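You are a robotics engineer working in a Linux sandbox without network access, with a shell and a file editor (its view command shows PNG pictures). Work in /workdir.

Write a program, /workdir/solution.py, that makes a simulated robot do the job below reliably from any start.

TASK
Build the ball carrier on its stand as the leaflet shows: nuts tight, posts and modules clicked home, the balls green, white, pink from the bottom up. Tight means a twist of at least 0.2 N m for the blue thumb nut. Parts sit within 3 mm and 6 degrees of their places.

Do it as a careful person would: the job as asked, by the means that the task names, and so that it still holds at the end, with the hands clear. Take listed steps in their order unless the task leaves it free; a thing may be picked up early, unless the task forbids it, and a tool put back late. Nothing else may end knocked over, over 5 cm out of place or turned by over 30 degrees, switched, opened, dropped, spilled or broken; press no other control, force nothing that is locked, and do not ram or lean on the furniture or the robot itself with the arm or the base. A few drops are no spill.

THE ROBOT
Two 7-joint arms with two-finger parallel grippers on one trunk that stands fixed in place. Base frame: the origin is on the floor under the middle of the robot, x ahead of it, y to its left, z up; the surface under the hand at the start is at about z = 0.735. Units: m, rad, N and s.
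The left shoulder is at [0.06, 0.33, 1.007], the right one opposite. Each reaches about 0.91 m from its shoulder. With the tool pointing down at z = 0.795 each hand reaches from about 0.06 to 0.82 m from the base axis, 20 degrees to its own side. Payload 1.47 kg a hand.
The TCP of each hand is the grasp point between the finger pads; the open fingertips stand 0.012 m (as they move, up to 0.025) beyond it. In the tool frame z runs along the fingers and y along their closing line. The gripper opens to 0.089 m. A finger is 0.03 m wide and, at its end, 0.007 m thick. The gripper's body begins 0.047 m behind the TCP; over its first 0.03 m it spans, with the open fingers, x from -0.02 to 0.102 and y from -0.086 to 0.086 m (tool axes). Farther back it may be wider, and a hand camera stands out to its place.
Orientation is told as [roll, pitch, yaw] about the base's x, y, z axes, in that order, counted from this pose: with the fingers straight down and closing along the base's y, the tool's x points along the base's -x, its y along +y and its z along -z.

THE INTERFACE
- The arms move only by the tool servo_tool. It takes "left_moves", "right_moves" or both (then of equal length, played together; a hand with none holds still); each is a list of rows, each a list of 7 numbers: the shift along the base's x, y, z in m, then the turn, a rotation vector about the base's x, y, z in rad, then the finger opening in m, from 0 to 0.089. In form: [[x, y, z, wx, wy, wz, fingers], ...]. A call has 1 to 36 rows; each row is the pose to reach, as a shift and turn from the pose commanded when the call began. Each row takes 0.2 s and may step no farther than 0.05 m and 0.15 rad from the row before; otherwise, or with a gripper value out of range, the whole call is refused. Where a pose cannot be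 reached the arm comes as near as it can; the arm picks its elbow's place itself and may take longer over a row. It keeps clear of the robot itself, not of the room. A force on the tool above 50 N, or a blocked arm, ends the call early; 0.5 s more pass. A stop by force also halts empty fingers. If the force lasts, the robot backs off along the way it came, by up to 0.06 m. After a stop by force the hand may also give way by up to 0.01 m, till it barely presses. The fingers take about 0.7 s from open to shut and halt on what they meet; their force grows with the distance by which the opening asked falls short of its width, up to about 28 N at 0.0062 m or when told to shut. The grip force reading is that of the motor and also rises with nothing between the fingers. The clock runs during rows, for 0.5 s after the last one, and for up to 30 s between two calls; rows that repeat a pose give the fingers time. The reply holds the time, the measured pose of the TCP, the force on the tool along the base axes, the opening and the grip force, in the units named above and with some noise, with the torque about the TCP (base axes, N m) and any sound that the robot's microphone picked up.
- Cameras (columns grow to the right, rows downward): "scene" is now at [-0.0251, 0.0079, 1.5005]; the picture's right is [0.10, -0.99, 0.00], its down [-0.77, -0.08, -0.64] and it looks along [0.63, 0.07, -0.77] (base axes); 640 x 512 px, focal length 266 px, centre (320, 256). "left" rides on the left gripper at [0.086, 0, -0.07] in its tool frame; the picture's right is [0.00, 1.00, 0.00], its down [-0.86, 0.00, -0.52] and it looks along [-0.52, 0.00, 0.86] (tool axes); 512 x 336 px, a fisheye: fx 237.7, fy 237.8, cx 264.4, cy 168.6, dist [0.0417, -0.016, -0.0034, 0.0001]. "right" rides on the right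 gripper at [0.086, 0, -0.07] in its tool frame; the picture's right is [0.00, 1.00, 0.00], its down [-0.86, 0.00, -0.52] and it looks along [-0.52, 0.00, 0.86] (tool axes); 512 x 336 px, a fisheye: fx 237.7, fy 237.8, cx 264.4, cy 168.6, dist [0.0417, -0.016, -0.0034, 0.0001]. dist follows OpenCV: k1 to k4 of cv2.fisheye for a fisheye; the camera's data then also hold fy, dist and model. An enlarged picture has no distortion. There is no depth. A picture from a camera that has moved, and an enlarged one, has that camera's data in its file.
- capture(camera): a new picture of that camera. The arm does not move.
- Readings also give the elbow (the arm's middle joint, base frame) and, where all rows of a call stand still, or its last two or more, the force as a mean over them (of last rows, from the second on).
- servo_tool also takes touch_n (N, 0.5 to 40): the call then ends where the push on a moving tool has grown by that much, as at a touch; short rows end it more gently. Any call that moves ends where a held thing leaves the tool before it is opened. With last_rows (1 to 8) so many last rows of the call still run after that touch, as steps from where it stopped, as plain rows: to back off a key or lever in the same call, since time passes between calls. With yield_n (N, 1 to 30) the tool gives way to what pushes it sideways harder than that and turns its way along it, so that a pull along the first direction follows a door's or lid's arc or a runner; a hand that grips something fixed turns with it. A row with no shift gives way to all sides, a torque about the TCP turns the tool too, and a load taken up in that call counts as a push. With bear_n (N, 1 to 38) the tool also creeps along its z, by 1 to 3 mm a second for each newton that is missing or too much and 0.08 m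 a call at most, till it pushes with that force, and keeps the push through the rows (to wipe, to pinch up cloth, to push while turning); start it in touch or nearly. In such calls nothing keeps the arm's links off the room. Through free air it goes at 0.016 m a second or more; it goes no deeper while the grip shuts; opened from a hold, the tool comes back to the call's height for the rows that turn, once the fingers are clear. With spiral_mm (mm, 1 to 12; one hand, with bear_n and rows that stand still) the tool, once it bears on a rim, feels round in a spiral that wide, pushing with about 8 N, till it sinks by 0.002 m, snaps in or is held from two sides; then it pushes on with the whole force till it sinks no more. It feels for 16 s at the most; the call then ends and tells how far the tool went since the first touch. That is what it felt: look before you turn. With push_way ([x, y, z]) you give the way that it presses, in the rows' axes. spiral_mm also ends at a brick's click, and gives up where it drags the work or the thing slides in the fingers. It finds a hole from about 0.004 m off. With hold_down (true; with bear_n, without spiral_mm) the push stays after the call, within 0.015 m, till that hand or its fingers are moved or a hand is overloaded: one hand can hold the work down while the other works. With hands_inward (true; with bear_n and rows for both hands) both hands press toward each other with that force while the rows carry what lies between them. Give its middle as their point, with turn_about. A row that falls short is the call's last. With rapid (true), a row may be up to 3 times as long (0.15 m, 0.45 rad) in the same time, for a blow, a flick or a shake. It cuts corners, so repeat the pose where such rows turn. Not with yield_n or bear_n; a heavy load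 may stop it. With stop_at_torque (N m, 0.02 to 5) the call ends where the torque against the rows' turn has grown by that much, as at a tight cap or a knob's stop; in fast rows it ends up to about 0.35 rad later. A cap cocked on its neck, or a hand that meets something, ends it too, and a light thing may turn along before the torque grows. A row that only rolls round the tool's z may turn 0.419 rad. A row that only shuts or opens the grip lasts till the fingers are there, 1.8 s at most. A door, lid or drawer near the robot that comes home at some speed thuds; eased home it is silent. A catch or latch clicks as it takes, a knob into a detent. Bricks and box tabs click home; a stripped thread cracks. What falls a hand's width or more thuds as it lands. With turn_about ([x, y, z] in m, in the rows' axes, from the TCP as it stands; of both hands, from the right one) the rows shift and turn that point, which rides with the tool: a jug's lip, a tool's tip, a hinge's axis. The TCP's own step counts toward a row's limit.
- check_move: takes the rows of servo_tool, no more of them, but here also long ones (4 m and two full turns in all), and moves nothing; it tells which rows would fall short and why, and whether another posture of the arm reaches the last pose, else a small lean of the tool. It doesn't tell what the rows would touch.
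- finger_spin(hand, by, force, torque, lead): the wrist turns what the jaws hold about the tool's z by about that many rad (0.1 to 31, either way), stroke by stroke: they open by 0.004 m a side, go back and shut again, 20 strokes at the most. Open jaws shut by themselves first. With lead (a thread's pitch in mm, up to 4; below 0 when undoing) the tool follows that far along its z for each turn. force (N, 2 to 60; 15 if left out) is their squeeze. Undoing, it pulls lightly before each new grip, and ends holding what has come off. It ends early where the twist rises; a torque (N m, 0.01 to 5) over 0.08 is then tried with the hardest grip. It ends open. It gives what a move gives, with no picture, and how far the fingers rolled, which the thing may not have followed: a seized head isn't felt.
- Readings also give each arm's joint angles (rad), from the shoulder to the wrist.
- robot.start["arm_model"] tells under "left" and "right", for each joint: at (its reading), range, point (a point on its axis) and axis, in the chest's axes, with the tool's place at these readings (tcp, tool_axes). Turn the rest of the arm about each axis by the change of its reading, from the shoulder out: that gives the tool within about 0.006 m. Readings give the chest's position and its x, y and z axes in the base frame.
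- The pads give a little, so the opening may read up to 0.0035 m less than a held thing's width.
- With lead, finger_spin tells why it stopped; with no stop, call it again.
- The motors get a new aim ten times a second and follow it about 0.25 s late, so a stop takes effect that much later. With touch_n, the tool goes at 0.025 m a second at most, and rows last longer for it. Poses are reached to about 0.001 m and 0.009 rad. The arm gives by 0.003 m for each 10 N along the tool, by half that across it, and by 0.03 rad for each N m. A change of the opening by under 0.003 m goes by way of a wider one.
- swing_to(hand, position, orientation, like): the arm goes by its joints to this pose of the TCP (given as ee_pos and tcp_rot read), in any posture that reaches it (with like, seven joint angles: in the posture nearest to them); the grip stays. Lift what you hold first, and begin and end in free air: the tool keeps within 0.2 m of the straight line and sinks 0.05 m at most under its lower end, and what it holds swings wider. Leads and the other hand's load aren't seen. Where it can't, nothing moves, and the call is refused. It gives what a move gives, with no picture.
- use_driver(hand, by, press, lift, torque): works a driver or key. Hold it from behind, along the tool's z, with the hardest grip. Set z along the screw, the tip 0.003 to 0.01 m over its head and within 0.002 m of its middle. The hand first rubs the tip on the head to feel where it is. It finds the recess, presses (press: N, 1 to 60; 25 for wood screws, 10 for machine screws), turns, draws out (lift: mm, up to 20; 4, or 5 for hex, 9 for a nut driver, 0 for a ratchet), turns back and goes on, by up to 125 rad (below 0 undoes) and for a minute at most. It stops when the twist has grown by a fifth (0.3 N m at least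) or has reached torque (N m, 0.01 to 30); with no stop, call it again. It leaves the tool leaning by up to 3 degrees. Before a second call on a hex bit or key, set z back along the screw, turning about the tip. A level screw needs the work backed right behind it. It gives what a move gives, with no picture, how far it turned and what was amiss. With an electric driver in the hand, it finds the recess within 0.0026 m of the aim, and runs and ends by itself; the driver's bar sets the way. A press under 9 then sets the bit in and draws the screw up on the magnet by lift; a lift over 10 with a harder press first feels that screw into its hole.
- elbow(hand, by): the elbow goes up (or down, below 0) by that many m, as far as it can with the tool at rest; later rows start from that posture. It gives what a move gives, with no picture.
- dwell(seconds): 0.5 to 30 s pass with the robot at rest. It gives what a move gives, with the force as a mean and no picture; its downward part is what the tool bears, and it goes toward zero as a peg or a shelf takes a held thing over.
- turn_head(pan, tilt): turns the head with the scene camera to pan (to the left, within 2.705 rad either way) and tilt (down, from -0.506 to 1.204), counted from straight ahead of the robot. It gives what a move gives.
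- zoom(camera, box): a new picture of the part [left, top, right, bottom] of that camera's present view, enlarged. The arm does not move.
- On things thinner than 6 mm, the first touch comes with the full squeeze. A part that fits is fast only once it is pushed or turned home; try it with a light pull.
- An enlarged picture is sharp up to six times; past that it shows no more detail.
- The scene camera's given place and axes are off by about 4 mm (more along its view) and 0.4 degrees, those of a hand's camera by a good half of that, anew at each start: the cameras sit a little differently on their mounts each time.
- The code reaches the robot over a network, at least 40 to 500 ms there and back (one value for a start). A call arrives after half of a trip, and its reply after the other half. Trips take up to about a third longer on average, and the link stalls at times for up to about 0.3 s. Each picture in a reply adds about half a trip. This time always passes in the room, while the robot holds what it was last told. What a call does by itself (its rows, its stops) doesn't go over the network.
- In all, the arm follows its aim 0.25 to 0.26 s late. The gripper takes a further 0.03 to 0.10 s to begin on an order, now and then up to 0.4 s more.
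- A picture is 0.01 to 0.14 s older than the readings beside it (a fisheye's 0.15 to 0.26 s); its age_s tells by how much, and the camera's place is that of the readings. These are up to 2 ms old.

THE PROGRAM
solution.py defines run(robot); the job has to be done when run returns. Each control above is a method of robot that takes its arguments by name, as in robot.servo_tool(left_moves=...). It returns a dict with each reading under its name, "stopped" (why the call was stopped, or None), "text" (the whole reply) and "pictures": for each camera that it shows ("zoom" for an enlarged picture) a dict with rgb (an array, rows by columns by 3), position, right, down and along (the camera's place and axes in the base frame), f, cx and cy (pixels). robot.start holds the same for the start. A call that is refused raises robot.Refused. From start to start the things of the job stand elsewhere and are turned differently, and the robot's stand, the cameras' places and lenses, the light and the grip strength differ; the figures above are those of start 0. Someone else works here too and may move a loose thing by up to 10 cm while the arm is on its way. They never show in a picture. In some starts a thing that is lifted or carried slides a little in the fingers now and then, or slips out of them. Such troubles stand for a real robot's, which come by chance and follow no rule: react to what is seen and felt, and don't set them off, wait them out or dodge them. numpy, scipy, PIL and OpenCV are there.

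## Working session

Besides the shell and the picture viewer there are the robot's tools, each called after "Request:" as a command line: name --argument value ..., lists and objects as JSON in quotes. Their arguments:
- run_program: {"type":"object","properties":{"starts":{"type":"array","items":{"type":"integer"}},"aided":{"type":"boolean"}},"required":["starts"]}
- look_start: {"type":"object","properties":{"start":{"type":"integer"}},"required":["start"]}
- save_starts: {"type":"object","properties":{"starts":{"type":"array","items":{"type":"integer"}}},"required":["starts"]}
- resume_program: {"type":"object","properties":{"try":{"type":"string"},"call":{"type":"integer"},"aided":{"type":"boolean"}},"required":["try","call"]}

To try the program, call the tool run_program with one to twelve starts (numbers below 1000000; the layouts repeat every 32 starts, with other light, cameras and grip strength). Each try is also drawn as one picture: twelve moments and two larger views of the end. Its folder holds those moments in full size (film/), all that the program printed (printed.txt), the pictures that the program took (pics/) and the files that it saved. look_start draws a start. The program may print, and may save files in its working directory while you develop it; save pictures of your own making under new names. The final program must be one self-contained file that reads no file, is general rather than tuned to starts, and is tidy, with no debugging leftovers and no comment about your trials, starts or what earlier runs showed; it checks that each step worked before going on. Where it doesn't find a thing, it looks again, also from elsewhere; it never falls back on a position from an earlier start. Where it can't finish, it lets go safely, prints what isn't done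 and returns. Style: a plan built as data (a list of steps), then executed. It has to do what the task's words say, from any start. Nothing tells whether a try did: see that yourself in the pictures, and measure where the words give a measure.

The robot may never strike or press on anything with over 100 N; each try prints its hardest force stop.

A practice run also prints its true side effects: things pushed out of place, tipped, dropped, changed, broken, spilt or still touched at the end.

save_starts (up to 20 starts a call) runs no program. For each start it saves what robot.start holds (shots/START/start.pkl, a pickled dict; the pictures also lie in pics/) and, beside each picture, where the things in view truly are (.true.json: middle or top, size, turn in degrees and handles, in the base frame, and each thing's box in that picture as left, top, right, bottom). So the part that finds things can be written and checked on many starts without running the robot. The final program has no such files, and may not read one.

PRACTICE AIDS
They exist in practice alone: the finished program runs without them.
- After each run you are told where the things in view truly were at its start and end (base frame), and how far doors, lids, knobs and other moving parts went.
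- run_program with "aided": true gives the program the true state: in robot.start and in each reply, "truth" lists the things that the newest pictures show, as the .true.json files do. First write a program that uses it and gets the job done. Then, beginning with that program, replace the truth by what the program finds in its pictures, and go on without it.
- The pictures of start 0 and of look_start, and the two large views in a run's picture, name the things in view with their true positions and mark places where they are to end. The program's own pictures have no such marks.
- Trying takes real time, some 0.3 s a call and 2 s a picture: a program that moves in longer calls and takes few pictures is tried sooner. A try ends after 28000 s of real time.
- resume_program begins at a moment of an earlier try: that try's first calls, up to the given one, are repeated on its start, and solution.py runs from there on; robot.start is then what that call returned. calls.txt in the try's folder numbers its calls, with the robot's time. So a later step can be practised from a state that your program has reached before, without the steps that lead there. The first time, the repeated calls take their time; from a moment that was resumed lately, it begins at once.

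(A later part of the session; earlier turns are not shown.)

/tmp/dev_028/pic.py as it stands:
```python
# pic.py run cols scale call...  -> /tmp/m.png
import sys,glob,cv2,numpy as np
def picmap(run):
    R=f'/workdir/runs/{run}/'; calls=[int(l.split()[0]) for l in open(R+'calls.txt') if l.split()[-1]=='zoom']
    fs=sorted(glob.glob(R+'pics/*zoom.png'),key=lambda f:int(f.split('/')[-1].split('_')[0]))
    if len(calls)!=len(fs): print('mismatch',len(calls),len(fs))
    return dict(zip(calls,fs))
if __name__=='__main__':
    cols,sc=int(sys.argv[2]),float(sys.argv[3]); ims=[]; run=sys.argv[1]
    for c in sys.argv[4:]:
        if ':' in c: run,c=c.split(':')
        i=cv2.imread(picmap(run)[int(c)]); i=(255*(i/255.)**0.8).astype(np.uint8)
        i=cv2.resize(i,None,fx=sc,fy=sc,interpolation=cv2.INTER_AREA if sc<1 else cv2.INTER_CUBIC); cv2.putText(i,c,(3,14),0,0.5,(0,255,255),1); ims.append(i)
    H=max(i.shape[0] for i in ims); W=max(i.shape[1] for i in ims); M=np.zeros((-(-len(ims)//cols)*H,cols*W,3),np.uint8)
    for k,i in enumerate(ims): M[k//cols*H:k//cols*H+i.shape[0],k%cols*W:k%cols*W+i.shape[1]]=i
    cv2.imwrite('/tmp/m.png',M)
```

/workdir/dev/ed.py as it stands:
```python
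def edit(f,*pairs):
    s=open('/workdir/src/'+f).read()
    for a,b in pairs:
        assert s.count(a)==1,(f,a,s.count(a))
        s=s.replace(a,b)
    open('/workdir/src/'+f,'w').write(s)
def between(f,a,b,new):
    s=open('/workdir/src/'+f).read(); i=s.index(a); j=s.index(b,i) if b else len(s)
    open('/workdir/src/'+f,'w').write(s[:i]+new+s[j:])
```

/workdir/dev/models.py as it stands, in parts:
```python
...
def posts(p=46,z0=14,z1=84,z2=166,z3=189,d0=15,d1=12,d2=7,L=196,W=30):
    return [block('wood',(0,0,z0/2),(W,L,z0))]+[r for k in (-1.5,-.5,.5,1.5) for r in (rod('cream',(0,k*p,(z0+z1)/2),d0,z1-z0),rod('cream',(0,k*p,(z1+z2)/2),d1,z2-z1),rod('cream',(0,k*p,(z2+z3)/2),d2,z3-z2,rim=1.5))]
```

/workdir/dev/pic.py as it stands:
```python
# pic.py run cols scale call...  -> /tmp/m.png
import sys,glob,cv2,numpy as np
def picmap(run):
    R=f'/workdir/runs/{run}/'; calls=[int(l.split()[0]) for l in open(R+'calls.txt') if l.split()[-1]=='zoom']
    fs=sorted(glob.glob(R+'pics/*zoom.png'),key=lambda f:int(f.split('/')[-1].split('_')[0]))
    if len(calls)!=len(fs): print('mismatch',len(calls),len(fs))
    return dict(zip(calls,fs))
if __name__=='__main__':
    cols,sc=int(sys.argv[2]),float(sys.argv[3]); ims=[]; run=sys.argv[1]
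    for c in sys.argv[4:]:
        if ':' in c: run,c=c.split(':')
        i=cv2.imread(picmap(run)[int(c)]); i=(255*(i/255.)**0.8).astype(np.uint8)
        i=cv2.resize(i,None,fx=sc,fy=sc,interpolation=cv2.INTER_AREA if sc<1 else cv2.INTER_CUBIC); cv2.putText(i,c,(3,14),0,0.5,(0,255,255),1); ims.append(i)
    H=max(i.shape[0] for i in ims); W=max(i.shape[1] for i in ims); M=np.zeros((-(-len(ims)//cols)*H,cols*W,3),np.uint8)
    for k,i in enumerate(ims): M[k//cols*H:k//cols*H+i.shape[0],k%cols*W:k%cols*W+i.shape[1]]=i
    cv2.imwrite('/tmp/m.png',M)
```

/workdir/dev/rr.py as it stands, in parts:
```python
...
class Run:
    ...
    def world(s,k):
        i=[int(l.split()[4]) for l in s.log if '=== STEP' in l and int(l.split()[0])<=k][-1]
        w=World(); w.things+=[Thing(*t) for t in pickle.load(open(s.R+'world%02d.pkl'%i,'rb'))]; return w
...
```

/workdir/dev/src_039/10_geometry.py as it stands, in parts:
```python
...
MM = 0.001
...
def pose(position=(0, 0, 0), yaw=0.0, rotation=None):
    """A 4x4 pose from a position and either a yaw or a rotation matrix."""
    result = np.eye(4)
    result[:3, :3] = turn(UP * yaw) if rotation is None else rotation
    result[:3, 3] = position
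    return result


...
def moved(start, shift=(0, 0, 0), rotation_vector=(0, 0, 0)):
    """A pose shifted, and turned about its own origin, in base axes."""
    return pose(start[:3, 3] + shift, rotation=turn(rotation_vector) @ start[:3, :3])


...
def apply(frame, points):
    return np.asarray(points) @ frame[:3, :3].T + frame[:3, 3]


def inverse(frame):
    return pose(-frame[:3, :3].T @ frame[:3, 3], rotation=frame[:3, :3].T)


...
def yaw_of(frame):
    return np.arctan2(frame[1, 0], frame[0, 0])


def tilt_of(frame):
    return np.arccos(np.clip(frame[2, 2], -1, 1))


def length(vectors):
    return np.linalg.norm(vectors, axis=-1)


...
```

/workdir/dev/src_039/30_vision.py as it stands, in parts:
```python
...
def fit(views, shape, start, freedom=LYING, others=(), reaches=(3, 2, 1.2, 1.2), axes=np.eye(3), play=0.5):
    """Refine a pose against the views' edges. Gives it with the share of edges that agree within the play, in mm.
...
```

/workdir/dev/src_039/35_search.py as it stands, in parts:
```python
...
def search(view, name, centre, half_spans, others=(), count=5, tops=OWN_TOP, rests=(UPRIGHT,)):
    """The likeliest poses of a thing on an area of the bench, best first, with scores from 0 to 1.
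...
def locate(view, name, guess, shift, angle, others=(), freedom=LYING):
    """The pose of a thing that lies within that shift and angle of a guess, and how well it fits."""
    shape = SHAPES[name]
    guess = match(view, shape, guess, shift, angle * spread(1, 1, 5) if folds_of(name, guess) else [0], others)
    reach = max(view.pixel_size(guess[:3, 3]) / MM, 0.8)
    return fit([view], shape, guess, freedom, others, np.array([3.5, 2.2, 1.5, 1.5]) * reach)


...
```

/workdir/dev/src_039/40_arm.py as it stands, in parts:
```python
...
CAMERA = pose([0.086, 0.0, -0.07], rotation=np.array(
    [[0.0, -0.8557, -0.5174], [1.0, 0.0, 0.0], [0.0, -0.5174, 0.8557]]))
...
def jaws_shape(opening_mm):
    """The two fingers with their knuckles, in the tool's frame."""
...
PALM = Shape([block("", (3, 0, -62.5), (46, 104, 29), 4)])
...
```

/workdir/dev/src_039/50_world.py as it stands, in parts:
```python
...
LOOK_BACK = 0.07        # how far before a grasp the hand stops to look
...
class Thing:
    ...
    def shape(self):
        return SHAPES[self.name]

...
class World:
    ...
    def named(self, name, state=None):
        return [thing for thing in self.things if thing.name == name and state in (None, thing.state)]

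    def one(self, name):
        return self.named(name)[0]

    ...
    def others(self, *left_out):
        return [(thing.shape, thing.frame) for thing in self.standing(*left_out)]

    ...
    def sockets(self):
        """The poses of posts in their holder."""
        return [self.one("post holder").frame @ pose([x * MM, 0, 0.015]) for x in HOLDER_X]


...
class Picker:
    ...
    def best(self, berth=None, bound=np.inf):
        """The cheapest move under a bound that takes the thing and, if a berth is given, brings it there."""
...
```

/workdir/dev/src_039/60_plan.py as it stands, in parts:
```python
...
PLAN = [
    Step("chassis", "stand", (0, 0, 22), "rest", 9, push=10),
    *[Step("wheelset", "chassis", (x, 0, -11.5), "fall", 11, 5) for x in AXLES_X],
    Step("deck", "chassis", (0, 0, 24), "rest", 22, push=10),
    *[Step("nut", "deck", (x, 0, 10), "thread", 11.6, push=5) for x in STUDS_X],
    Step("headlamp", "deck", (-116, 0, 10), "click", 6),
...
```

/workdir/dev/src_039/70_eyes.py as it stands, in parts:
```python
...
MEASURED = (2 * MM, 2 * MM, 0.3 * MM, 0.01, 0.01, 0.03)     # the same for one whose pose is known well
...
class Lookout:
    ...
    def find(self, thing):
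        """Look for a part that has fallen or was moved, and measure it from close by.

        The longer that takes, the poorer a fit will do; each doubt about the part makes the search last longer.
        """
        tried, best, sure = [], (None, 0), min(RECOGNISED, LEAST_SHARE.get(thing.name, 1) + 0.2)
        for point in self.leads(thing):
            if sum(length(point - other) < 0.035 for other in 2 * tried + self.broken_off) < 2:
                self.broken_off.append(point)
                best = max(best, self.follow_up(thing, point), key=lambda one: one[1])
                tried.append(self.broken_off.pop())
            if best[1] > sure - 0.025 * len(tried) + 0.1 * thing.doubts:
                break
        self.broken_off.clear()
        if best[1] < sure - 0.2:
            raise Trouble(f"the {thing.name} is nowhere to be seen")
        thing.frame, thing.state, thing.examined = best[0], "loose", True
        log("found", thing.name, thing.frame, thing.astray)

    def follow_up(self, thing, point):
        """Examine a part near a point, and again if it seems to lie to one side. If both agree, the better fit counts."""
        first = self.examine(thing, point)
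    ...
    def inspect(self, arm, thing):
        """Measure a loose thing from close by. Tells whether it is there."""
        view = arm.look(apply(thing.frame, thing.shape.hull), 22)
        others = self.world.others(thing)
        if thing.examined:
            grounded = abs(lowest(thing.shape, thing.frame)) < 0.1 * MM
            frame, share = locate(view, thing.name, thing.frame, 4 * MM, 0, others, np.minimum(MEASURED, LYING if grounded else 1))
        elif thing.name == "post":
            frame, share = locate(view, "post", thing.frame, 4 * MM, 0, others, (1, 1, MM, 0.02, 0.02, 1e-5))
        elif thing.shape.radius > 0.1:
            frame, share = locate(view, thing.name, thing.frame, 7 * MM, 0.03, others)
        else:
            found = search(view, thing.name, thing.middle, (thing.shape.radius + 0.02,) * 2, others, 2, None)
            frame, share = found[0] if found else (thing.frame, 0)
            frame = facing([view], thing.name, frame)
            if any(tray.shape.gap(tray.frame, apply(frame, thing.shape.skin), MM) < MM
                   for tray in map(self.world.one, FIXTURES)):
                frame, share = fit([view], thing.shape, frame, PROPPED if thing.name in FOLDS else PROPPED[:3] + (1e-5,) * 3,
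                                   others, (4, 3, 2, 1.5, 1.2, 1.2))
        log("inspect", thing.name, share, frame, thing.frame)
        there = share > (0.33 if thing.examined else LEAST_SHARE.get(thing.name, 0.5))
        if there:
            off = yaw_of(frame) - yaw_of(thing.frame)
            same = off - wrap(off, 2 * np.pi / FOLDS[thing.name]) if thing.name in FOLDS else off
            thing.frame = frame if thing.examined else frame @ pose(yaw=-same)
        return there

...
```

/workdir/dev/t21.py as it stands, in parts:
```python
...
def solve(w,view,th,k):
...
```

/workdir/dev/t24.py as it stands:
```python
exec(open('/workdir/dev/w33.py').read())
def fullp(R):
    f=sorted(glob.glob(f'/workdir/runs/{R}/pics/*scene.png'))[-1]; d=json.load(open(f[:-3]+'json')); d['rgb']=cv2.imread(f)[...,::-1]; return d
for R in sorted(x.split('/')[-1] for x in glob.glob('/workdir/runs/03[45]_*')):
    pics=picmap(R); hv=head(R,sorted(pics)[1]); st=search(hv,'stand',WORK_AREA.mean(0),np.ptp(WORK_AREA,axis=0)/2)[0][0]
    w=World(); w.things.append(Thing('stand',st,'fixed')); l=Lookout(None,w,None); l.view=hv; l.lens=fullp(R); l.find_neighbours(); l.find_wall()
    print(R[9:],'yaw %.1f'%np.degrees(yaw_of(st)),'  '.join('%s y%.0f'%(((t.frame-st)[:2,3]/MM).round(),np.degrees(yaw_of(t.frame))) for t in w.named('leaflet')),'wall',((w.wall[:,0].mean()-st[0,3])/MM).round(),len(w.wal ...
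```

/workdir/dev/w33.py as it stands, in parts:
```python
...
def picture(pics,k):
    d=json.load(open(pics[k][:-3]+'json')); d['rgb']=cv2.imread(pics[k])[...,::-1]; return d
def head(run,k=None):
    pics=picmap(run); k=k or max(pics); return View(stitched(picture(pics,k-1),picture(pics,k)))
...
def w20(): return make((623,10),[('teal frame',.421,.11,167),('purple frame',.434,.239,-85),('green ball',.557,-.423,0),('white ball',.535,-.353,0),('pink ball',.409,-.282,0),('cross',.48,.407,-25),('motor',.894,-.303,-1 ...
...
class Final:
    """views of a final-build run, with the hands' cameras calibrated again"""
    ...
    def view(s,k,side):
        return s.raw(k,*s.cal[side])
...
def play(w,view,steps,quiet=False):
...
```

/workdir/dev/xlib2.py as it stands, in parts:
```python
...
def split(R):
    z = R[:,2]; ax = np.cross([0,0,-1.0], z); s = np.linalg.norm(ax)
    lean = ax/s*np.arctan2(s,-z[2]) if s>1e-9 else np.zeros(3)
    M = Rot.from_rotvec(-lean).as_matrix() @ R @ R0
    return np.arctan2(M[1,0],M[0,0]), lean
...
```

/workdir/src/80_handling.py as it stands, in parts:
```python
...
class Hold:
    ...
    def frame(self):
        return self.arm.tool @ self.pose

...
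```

View /tmp/m.png

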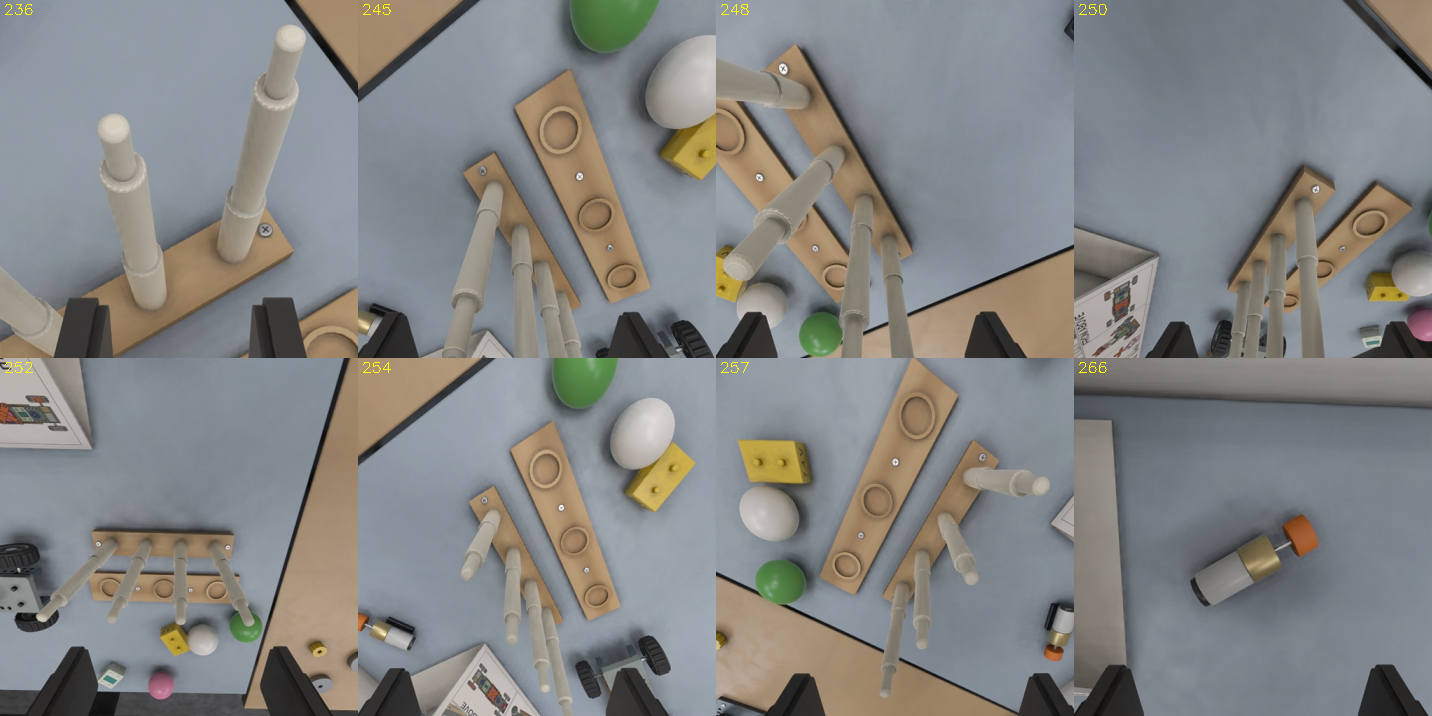

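```bash
cd /workdir; cat > dev/t38.py <<'E'
exec(open('/workdir/dev/t24.py').read().split('for R in')[0])
def fmt(f): return '%s tilt %.1f yaw %.1f'%((f[:3,3]/MM).round(1),np.degrees(tilt_of(f)),np.degrees(yaw_of(f)))
R='039_start180'; F=Final(R,(0.52,-0.124,-86)); w,fv=w20()
def tool_of(k):
    p=picture(F.pics,k); return pose(p['position'],rotation=np.array([p['right'],p['down'],p['along']]).T)@inverse(CAMERA)
def V(k,side='right',o=89):
    v=F.view(k,side); t=tool_of(k); v.jaws=[(jaws_shape(o),t),(PALM,t)]; return v
h=w.one('post holder'); posts=w.named('post')
for k in sorted(F.pics)[8:16]:
    if length(tool_of(k)[:2,3]-h.frame[:2,3])<0.12:
        h.frame,s=locate(V(k),'post holder',h.frame,0.025,0.04,w.others(h)); print(k,'holder',fmt(h.frame),s)
for p,f in zip(posts,w.sockets()): p.frame=f
if __name__=='__main__':
  print([fmt(f) for f in w.sockets()])
  for k in sorted(F.pics):
    if 205<k<240 and tool_of(k)[2,3]<1.2:
        t=tool_of(k); aim=apply(t,[0,0,LOOK_BACK]); p=min(posts,key=lambda p:length(p.frame[:2,3]-aim[:2]))
        if length(p.frame[:2,3]-aim[:2])>0.06: continue
        f,s=locate(V(k,o=30),'post',p.frame,4*MM,0,w.others(p),(1,1,MM,0.02,0.02,1e-5))
        g,s2=fit([V(k,o=30)],p.shape,p.frame,MEASURED,w.others(p))
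        print(k,'aim',(aim/MM).round(1),t[:3,2].round(2),'| post',fmt(f),round(s,2),'| tight',fmt(g),round(s2,2))
E
python dev/t38.py
```

```text
right calibrated 0.99
left calibrated 0.95
37 holder [ 682.4 -290.3  735. ] tilt 0.0 yaw 90.1 0.9926470518112183
['[ 682.4 -359.3  750. ] tilt 0.0 yaw 90.1', '[ 682.4 -313.3  750. ] tilt 0.0 yaw 90.1', '[ 682.3 -267.3  750. ] tilt 0.0 yaw 90.1', '[ 682.3 -221.3  750. ] tilt 0.0 yaw 90.1']
227 aim [ 680.3 -336.3  894. ] [ 0.    0.77 -0.64] | post [ 682.4 -359.6  750.5] tilt 0.8 yaw 90.1 0.87 | tight [ 682.4 -359.1  750.4] tilt 0.4 yaw 90.1 0.87
236 aim [ 662.5 -318.7  894.6] [ 0.66 -0.38 -0.64] | post [ 682.9 -313.7  749.1] tilt 0.2 yaw 90.1 0.98 | tight [ 682.8 -313.7  749.8] tilt 0.2 yaw 90.1 0.98
```

```bash
cd /workdir; cat > dev/t39.py <<'E'
exec(open('/workdir/dev/t38.py').read().split("if __name__=='__main__':\n  print")[0])
p=posts[1]; s0=p.frame
for o in (20,26):
  for d in ((0,0),(1,0),(-1,0),(0,1),(0,-1)):
    st=moved(s0,np.array([*d,0])*MM)
    f,s=locate(V(227,o=o),'post',st,4*MM,0,w.others(p),(1,1,MM,0.02,0.02,1e-5))
    g,s2=locate(V(227,o=o),'post',st,4*MM,0,w.others(p),MEASURED)
    e,s3=fit([V(227,o=o)],p.shape,st,MEASURED,w.others(p))
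    print(o,d,fmt(f),round(s,2),'|',fmt(g),round(s2,2),'|',fmt(e),round(s3,2),'| next',round(locate(V(236,o=o),'post',f,4*MM,0,w.others(p),(1,1,MM,0.02,0.02,1e-5))[1],2))
E
python dev/t39.py; python dev/pic.py 039_start180 1 0.8 227; cat runs/03[67]*/log.txt runs/034*/log.txt | grep "inspect post" | grep -v "t[-0-9.]*[0-9][0-9]\.[0-9]," | awk '{print $5}' | sort | head -8 | tr '\n' ' '
```

```text
right calibrated 0.99
left calibrated 0.95
37 holder [ 682.4 -290.3  735. ] tilt 0.0 yaw 90.1 0.9926470518112183
20 (0, 0) [ 680.9 -328.2  752.5] tilt 0.3 yaw 90.1 0.67 | [ 680.6 -320.2  750.1] tilt 0.3 yaw 90.1 0.66 | [ 682.  -348.5  750.3] tilt 3.4 yaw 90.0 0.68 | next 0.01
20 (1, 0) [ 682.3 -359.9  751. ] tilt 0.9 yaw 90.1 0.84 | [ 680.6 -319.5  750. ] tilt 0.3 yaw 90.1 0.65 | [ 682.4 -351.6  750.3] tilt 2.5 yaw 90.1 0.79 | next 0.95
20 (-1, 0) [ 682.4 -359.6  750.5] tilt 0.8 yaw 90.1 0.87 | [ 680.6 -320.5  750.1] tilt 0.3 yaw 90.1 0.66 | [ 680.5 -316.6  749.9] tilt 0.3 yaw 90.1 0.63 | next 0.94
20 (0, 1) [ 680.9 -327.4  752.4] tilt 0.8 yaw 90.1 0.65 | [ 680.3 -314.   749.8] tilt 0.4 yaw 90.1 0.63 | [ 681.4 -340.8  749.9] tilt 4.0 yaw 90.1 0.58 | next 0.01
20 (0, -1) [ 680.9 -328.4  752.4] tilt 0.2 yaw 90.1 0.66 | [ 680.6 -319.9  750. ] tilt 0.3 yaw 90.1 0.65 | [ 682.4 -352.4  750.2] tilt 2.2 yaw 90.0 0.82 | next 0.03
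26 (0, 0) [ 680.9 -328.2  752.5] tilt 0.3 yaw 90.1 0.67 | [ 680.6 -320.2  750.1] tilt 0.3 yaw 90.1 0.66 | [ 682.  -348.5  750.3] tilt 3.4 yaw 90.0 0.68 | next 0.01
26 (1, 0) [ 682.3 -359.9  751. ] tilt 0.9 yaw 90.1 0.84 | [ 680.6 -319.5  750. ] tilt 0.3 yaw 90.1 0.65 | [ 682.4 -351.6  750.3] tilt 2.5 yaw 90.1 0.79 | next 0.95
26 (-1, 0) [ 682.4 -359.6  750.5] tilt 0.8 yaw 90.1 0.87 | [ 680.6 -320.5  750.1] tilt 0.3 yaw 90.1 0.66 | [ 680.5 -316.6  749.9] tilt 0.3 yaw 90.1 0.63 | next 0.94
26 (0, 1) [ 680.9 -327.4  752.4] tilt 0.8 yaw 90.1 0.65 | [ 680.3 -314.   749.8] tilt 0.4 yaw 90.1 0.63 | [ 681.4 -340.8  749.9] tilt 4.0 yaw 90.1 0.58 | next 0.01
26 (0, -1) [ 680.9 -328.4  752.4] tilt 0.2 yaw 90.1 0.66 | [ 680.6 -319.9  750. ] tilt 0.3 yaw 90.1 0.65 | [ 682.4 -352.4  750.2] tilt 2.2 yaw 90.0 0.82 | next 0.03
0.73 0.74 0.79 0.80 0.84 0.87 0.87 0.89 
```

View /tmp/m.png

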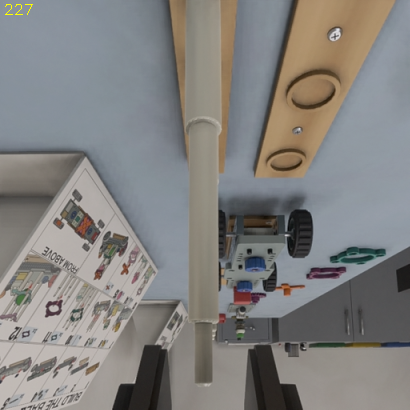

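```bash
cd /workdir; python - <<'E'
import glob,re,numpy as np
d=[]
for f in glob.glob('/workdir/runs/0[23]*/log.txt'):
    if f<'/workdir/runs/022': continue
    for l in open(f):
        m=re.search(r'inspect post (\S+) \[(\S+) (\S+) (\S+) .*?\] \[(\S+) (\S+) (\S+) y[-\d.]+\]',l)
        if m and abs(float(m.group(7))-15)<0.2:
            v=np.array(list(map(float,m.groups()))); d.append((round(float(np.linalg.norm(v[1:4]-v[4:7])),1),float(v[0]),f.split('/')[3]))
d.sort(); print(len(d),d[len(d)//2],d[-6:])
E
cat > dev/t40.py <<'E'
exec(open('/workdir/dev/t38.py').read().split("if __name__=='__main__':\n  print")[0])
class A:
    def __init__(s,k): s.k=k
    def look(s,*a): return V(s.k,o=26)
def centre(ks):
    M=np.zeros((3,3)); b=np.zeros(3)
    for k in ks:
        t=tool_of(k); d=t[:3,:3]@[-0.375,0,0.927]; P=np.eye(3)-np.outer(d,d); M+=P; b+=P@apply(t,CAMERA[:3,3])
    return np.linalg.solve(M,b)
class L(Lookout):
    q=[245,248,250,252,254,257]
    def peek(s,*a,**k): return V(s.q.pop(0))
    def leads(s,thing): yield centre((245,248,250))
l=L(None,w,type('M',(),{'arms':arms})); l.view=head(R,242); p=posts[1]
for k in (227,236): print(k,l.inspect(A(k),p),fmt(p.frame))
p.state='lost'; l.find(p); print('found',fmt(p.frame),p.examined,p.astray)
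play(w,fv,PLAN[7:8])
E
echo BEFORE; timeout 280 python dev/t40.py | tail -n +4
python - <<'E'
exec(open('dev/ed.py').read())
edit('70_eyes.py',('''(1, 1, MM, 0.02, 0.02, 1e-5))
''','''(1, 1, MM, 0.02, 0.02, 1e-5))
            if length((frame - thing.frame)[:3, 3]) > 6 * MM:      # it cannot leave its socket: another post hides it
                frame = thing.frame
'''),('''        thing.frame, thing.state, thing.examined = best[0], "loose", True
''','''        thing.frame, thing.state, thing.examined = best[0], "loose", True
        for socket in self.world.sockets() if thing.name == "post" and tilt_of(thing.frame) < 0.06 else ():
            if length(apply(socket, thing.shape.middle) - thing.middle) < 5 * MM:
                thing.frame, thing.examined = socket, False
'''))
E
echo AFTER; timeout 280 python dev/t40.py | tail -n +4 | cut -c1-170
```

```text
148 (1.9, 0.83, '029_start75') [(3.6, 0.98, '023_start40'), (4.0, 0.89, '023_start47'), (4.0, 0.94, '029_start64'), (4.4, 0.67, '029_start68'), (4.4, 0.92, '023_start47'), (5.9, 0.94, '031_start111')]
BEFORE
227 True [ 680.9 -328.2  752.5] tilt 0.3 yaw 90.1
236 False [ 680.9 -328.2  752.5] tilt 0.3 yaw 90.1
found [ 682.2 -312.7  750.3] tilt 0.1 yaw -104.5 True True
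motor NONE
AFTER
227 True [ 682.4 -313.3  750. ] tilt 0.0 yaw 90.1
236 True [ 682.9 -313.7  749.2] tilt 0.2 yaw 90.1
found [ 682.4 -313.3  750. ] tilt 0.0 yaw 90.1 False False
motor | post right 22.4 [ 682. -313.  750.] -> (array([503., 143., 743.]), array([-0., -1.,  0.])) [0.0, 0.0, 0.0, -50.0, 10.2, 4.8]   21s
motor | post left 22.2 [ 682. -267.  750.] -> (array([ 463., -143.,  743.]), array([0., 1., 0.])) [0.0, 0.0, 0.0, 50.0, -10.2, 4.8]   23s
motor | motor right 5.1 [ 887. -292.  735.] -> None [2.0, 270.0, 28.0, 10.0, 0.0, 4.5]   2s
```

```bash
cd /workdir; sed -i 's/\[:3, 3\]) > 6 \* MM:      # it cannot leave/[:3, 3]) > 9 * MM:      # it cannot leave/' src/70_eyes.py; python dev/final.py; python dev/lint.py | grep -v "unused local"; diff dev/final_039.txt solution.py; cp solution.py dev/final_040.txt; cp -r src dev/src_040
```

```text
2752 lines; longest 132
used once: []
odd attrs: {'start', 'Refused'}
1852a1853,1855
>         for socket in self.world.sockets() if thing.name == "post" and tilt_of(thing.frame) < 0.06 else ():
>             if length(apply(socket, thing.shape.middle) - thing.middle) < 5 * MM:
>                 thing.frame, thing.examined = socket, False
1921a1925,1926
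>             if length((frame - thing.frame)[:3, 3]) > 9 * MM:      # it cannot leave its socket: another post hides it
>                 frame = thing.frame
```

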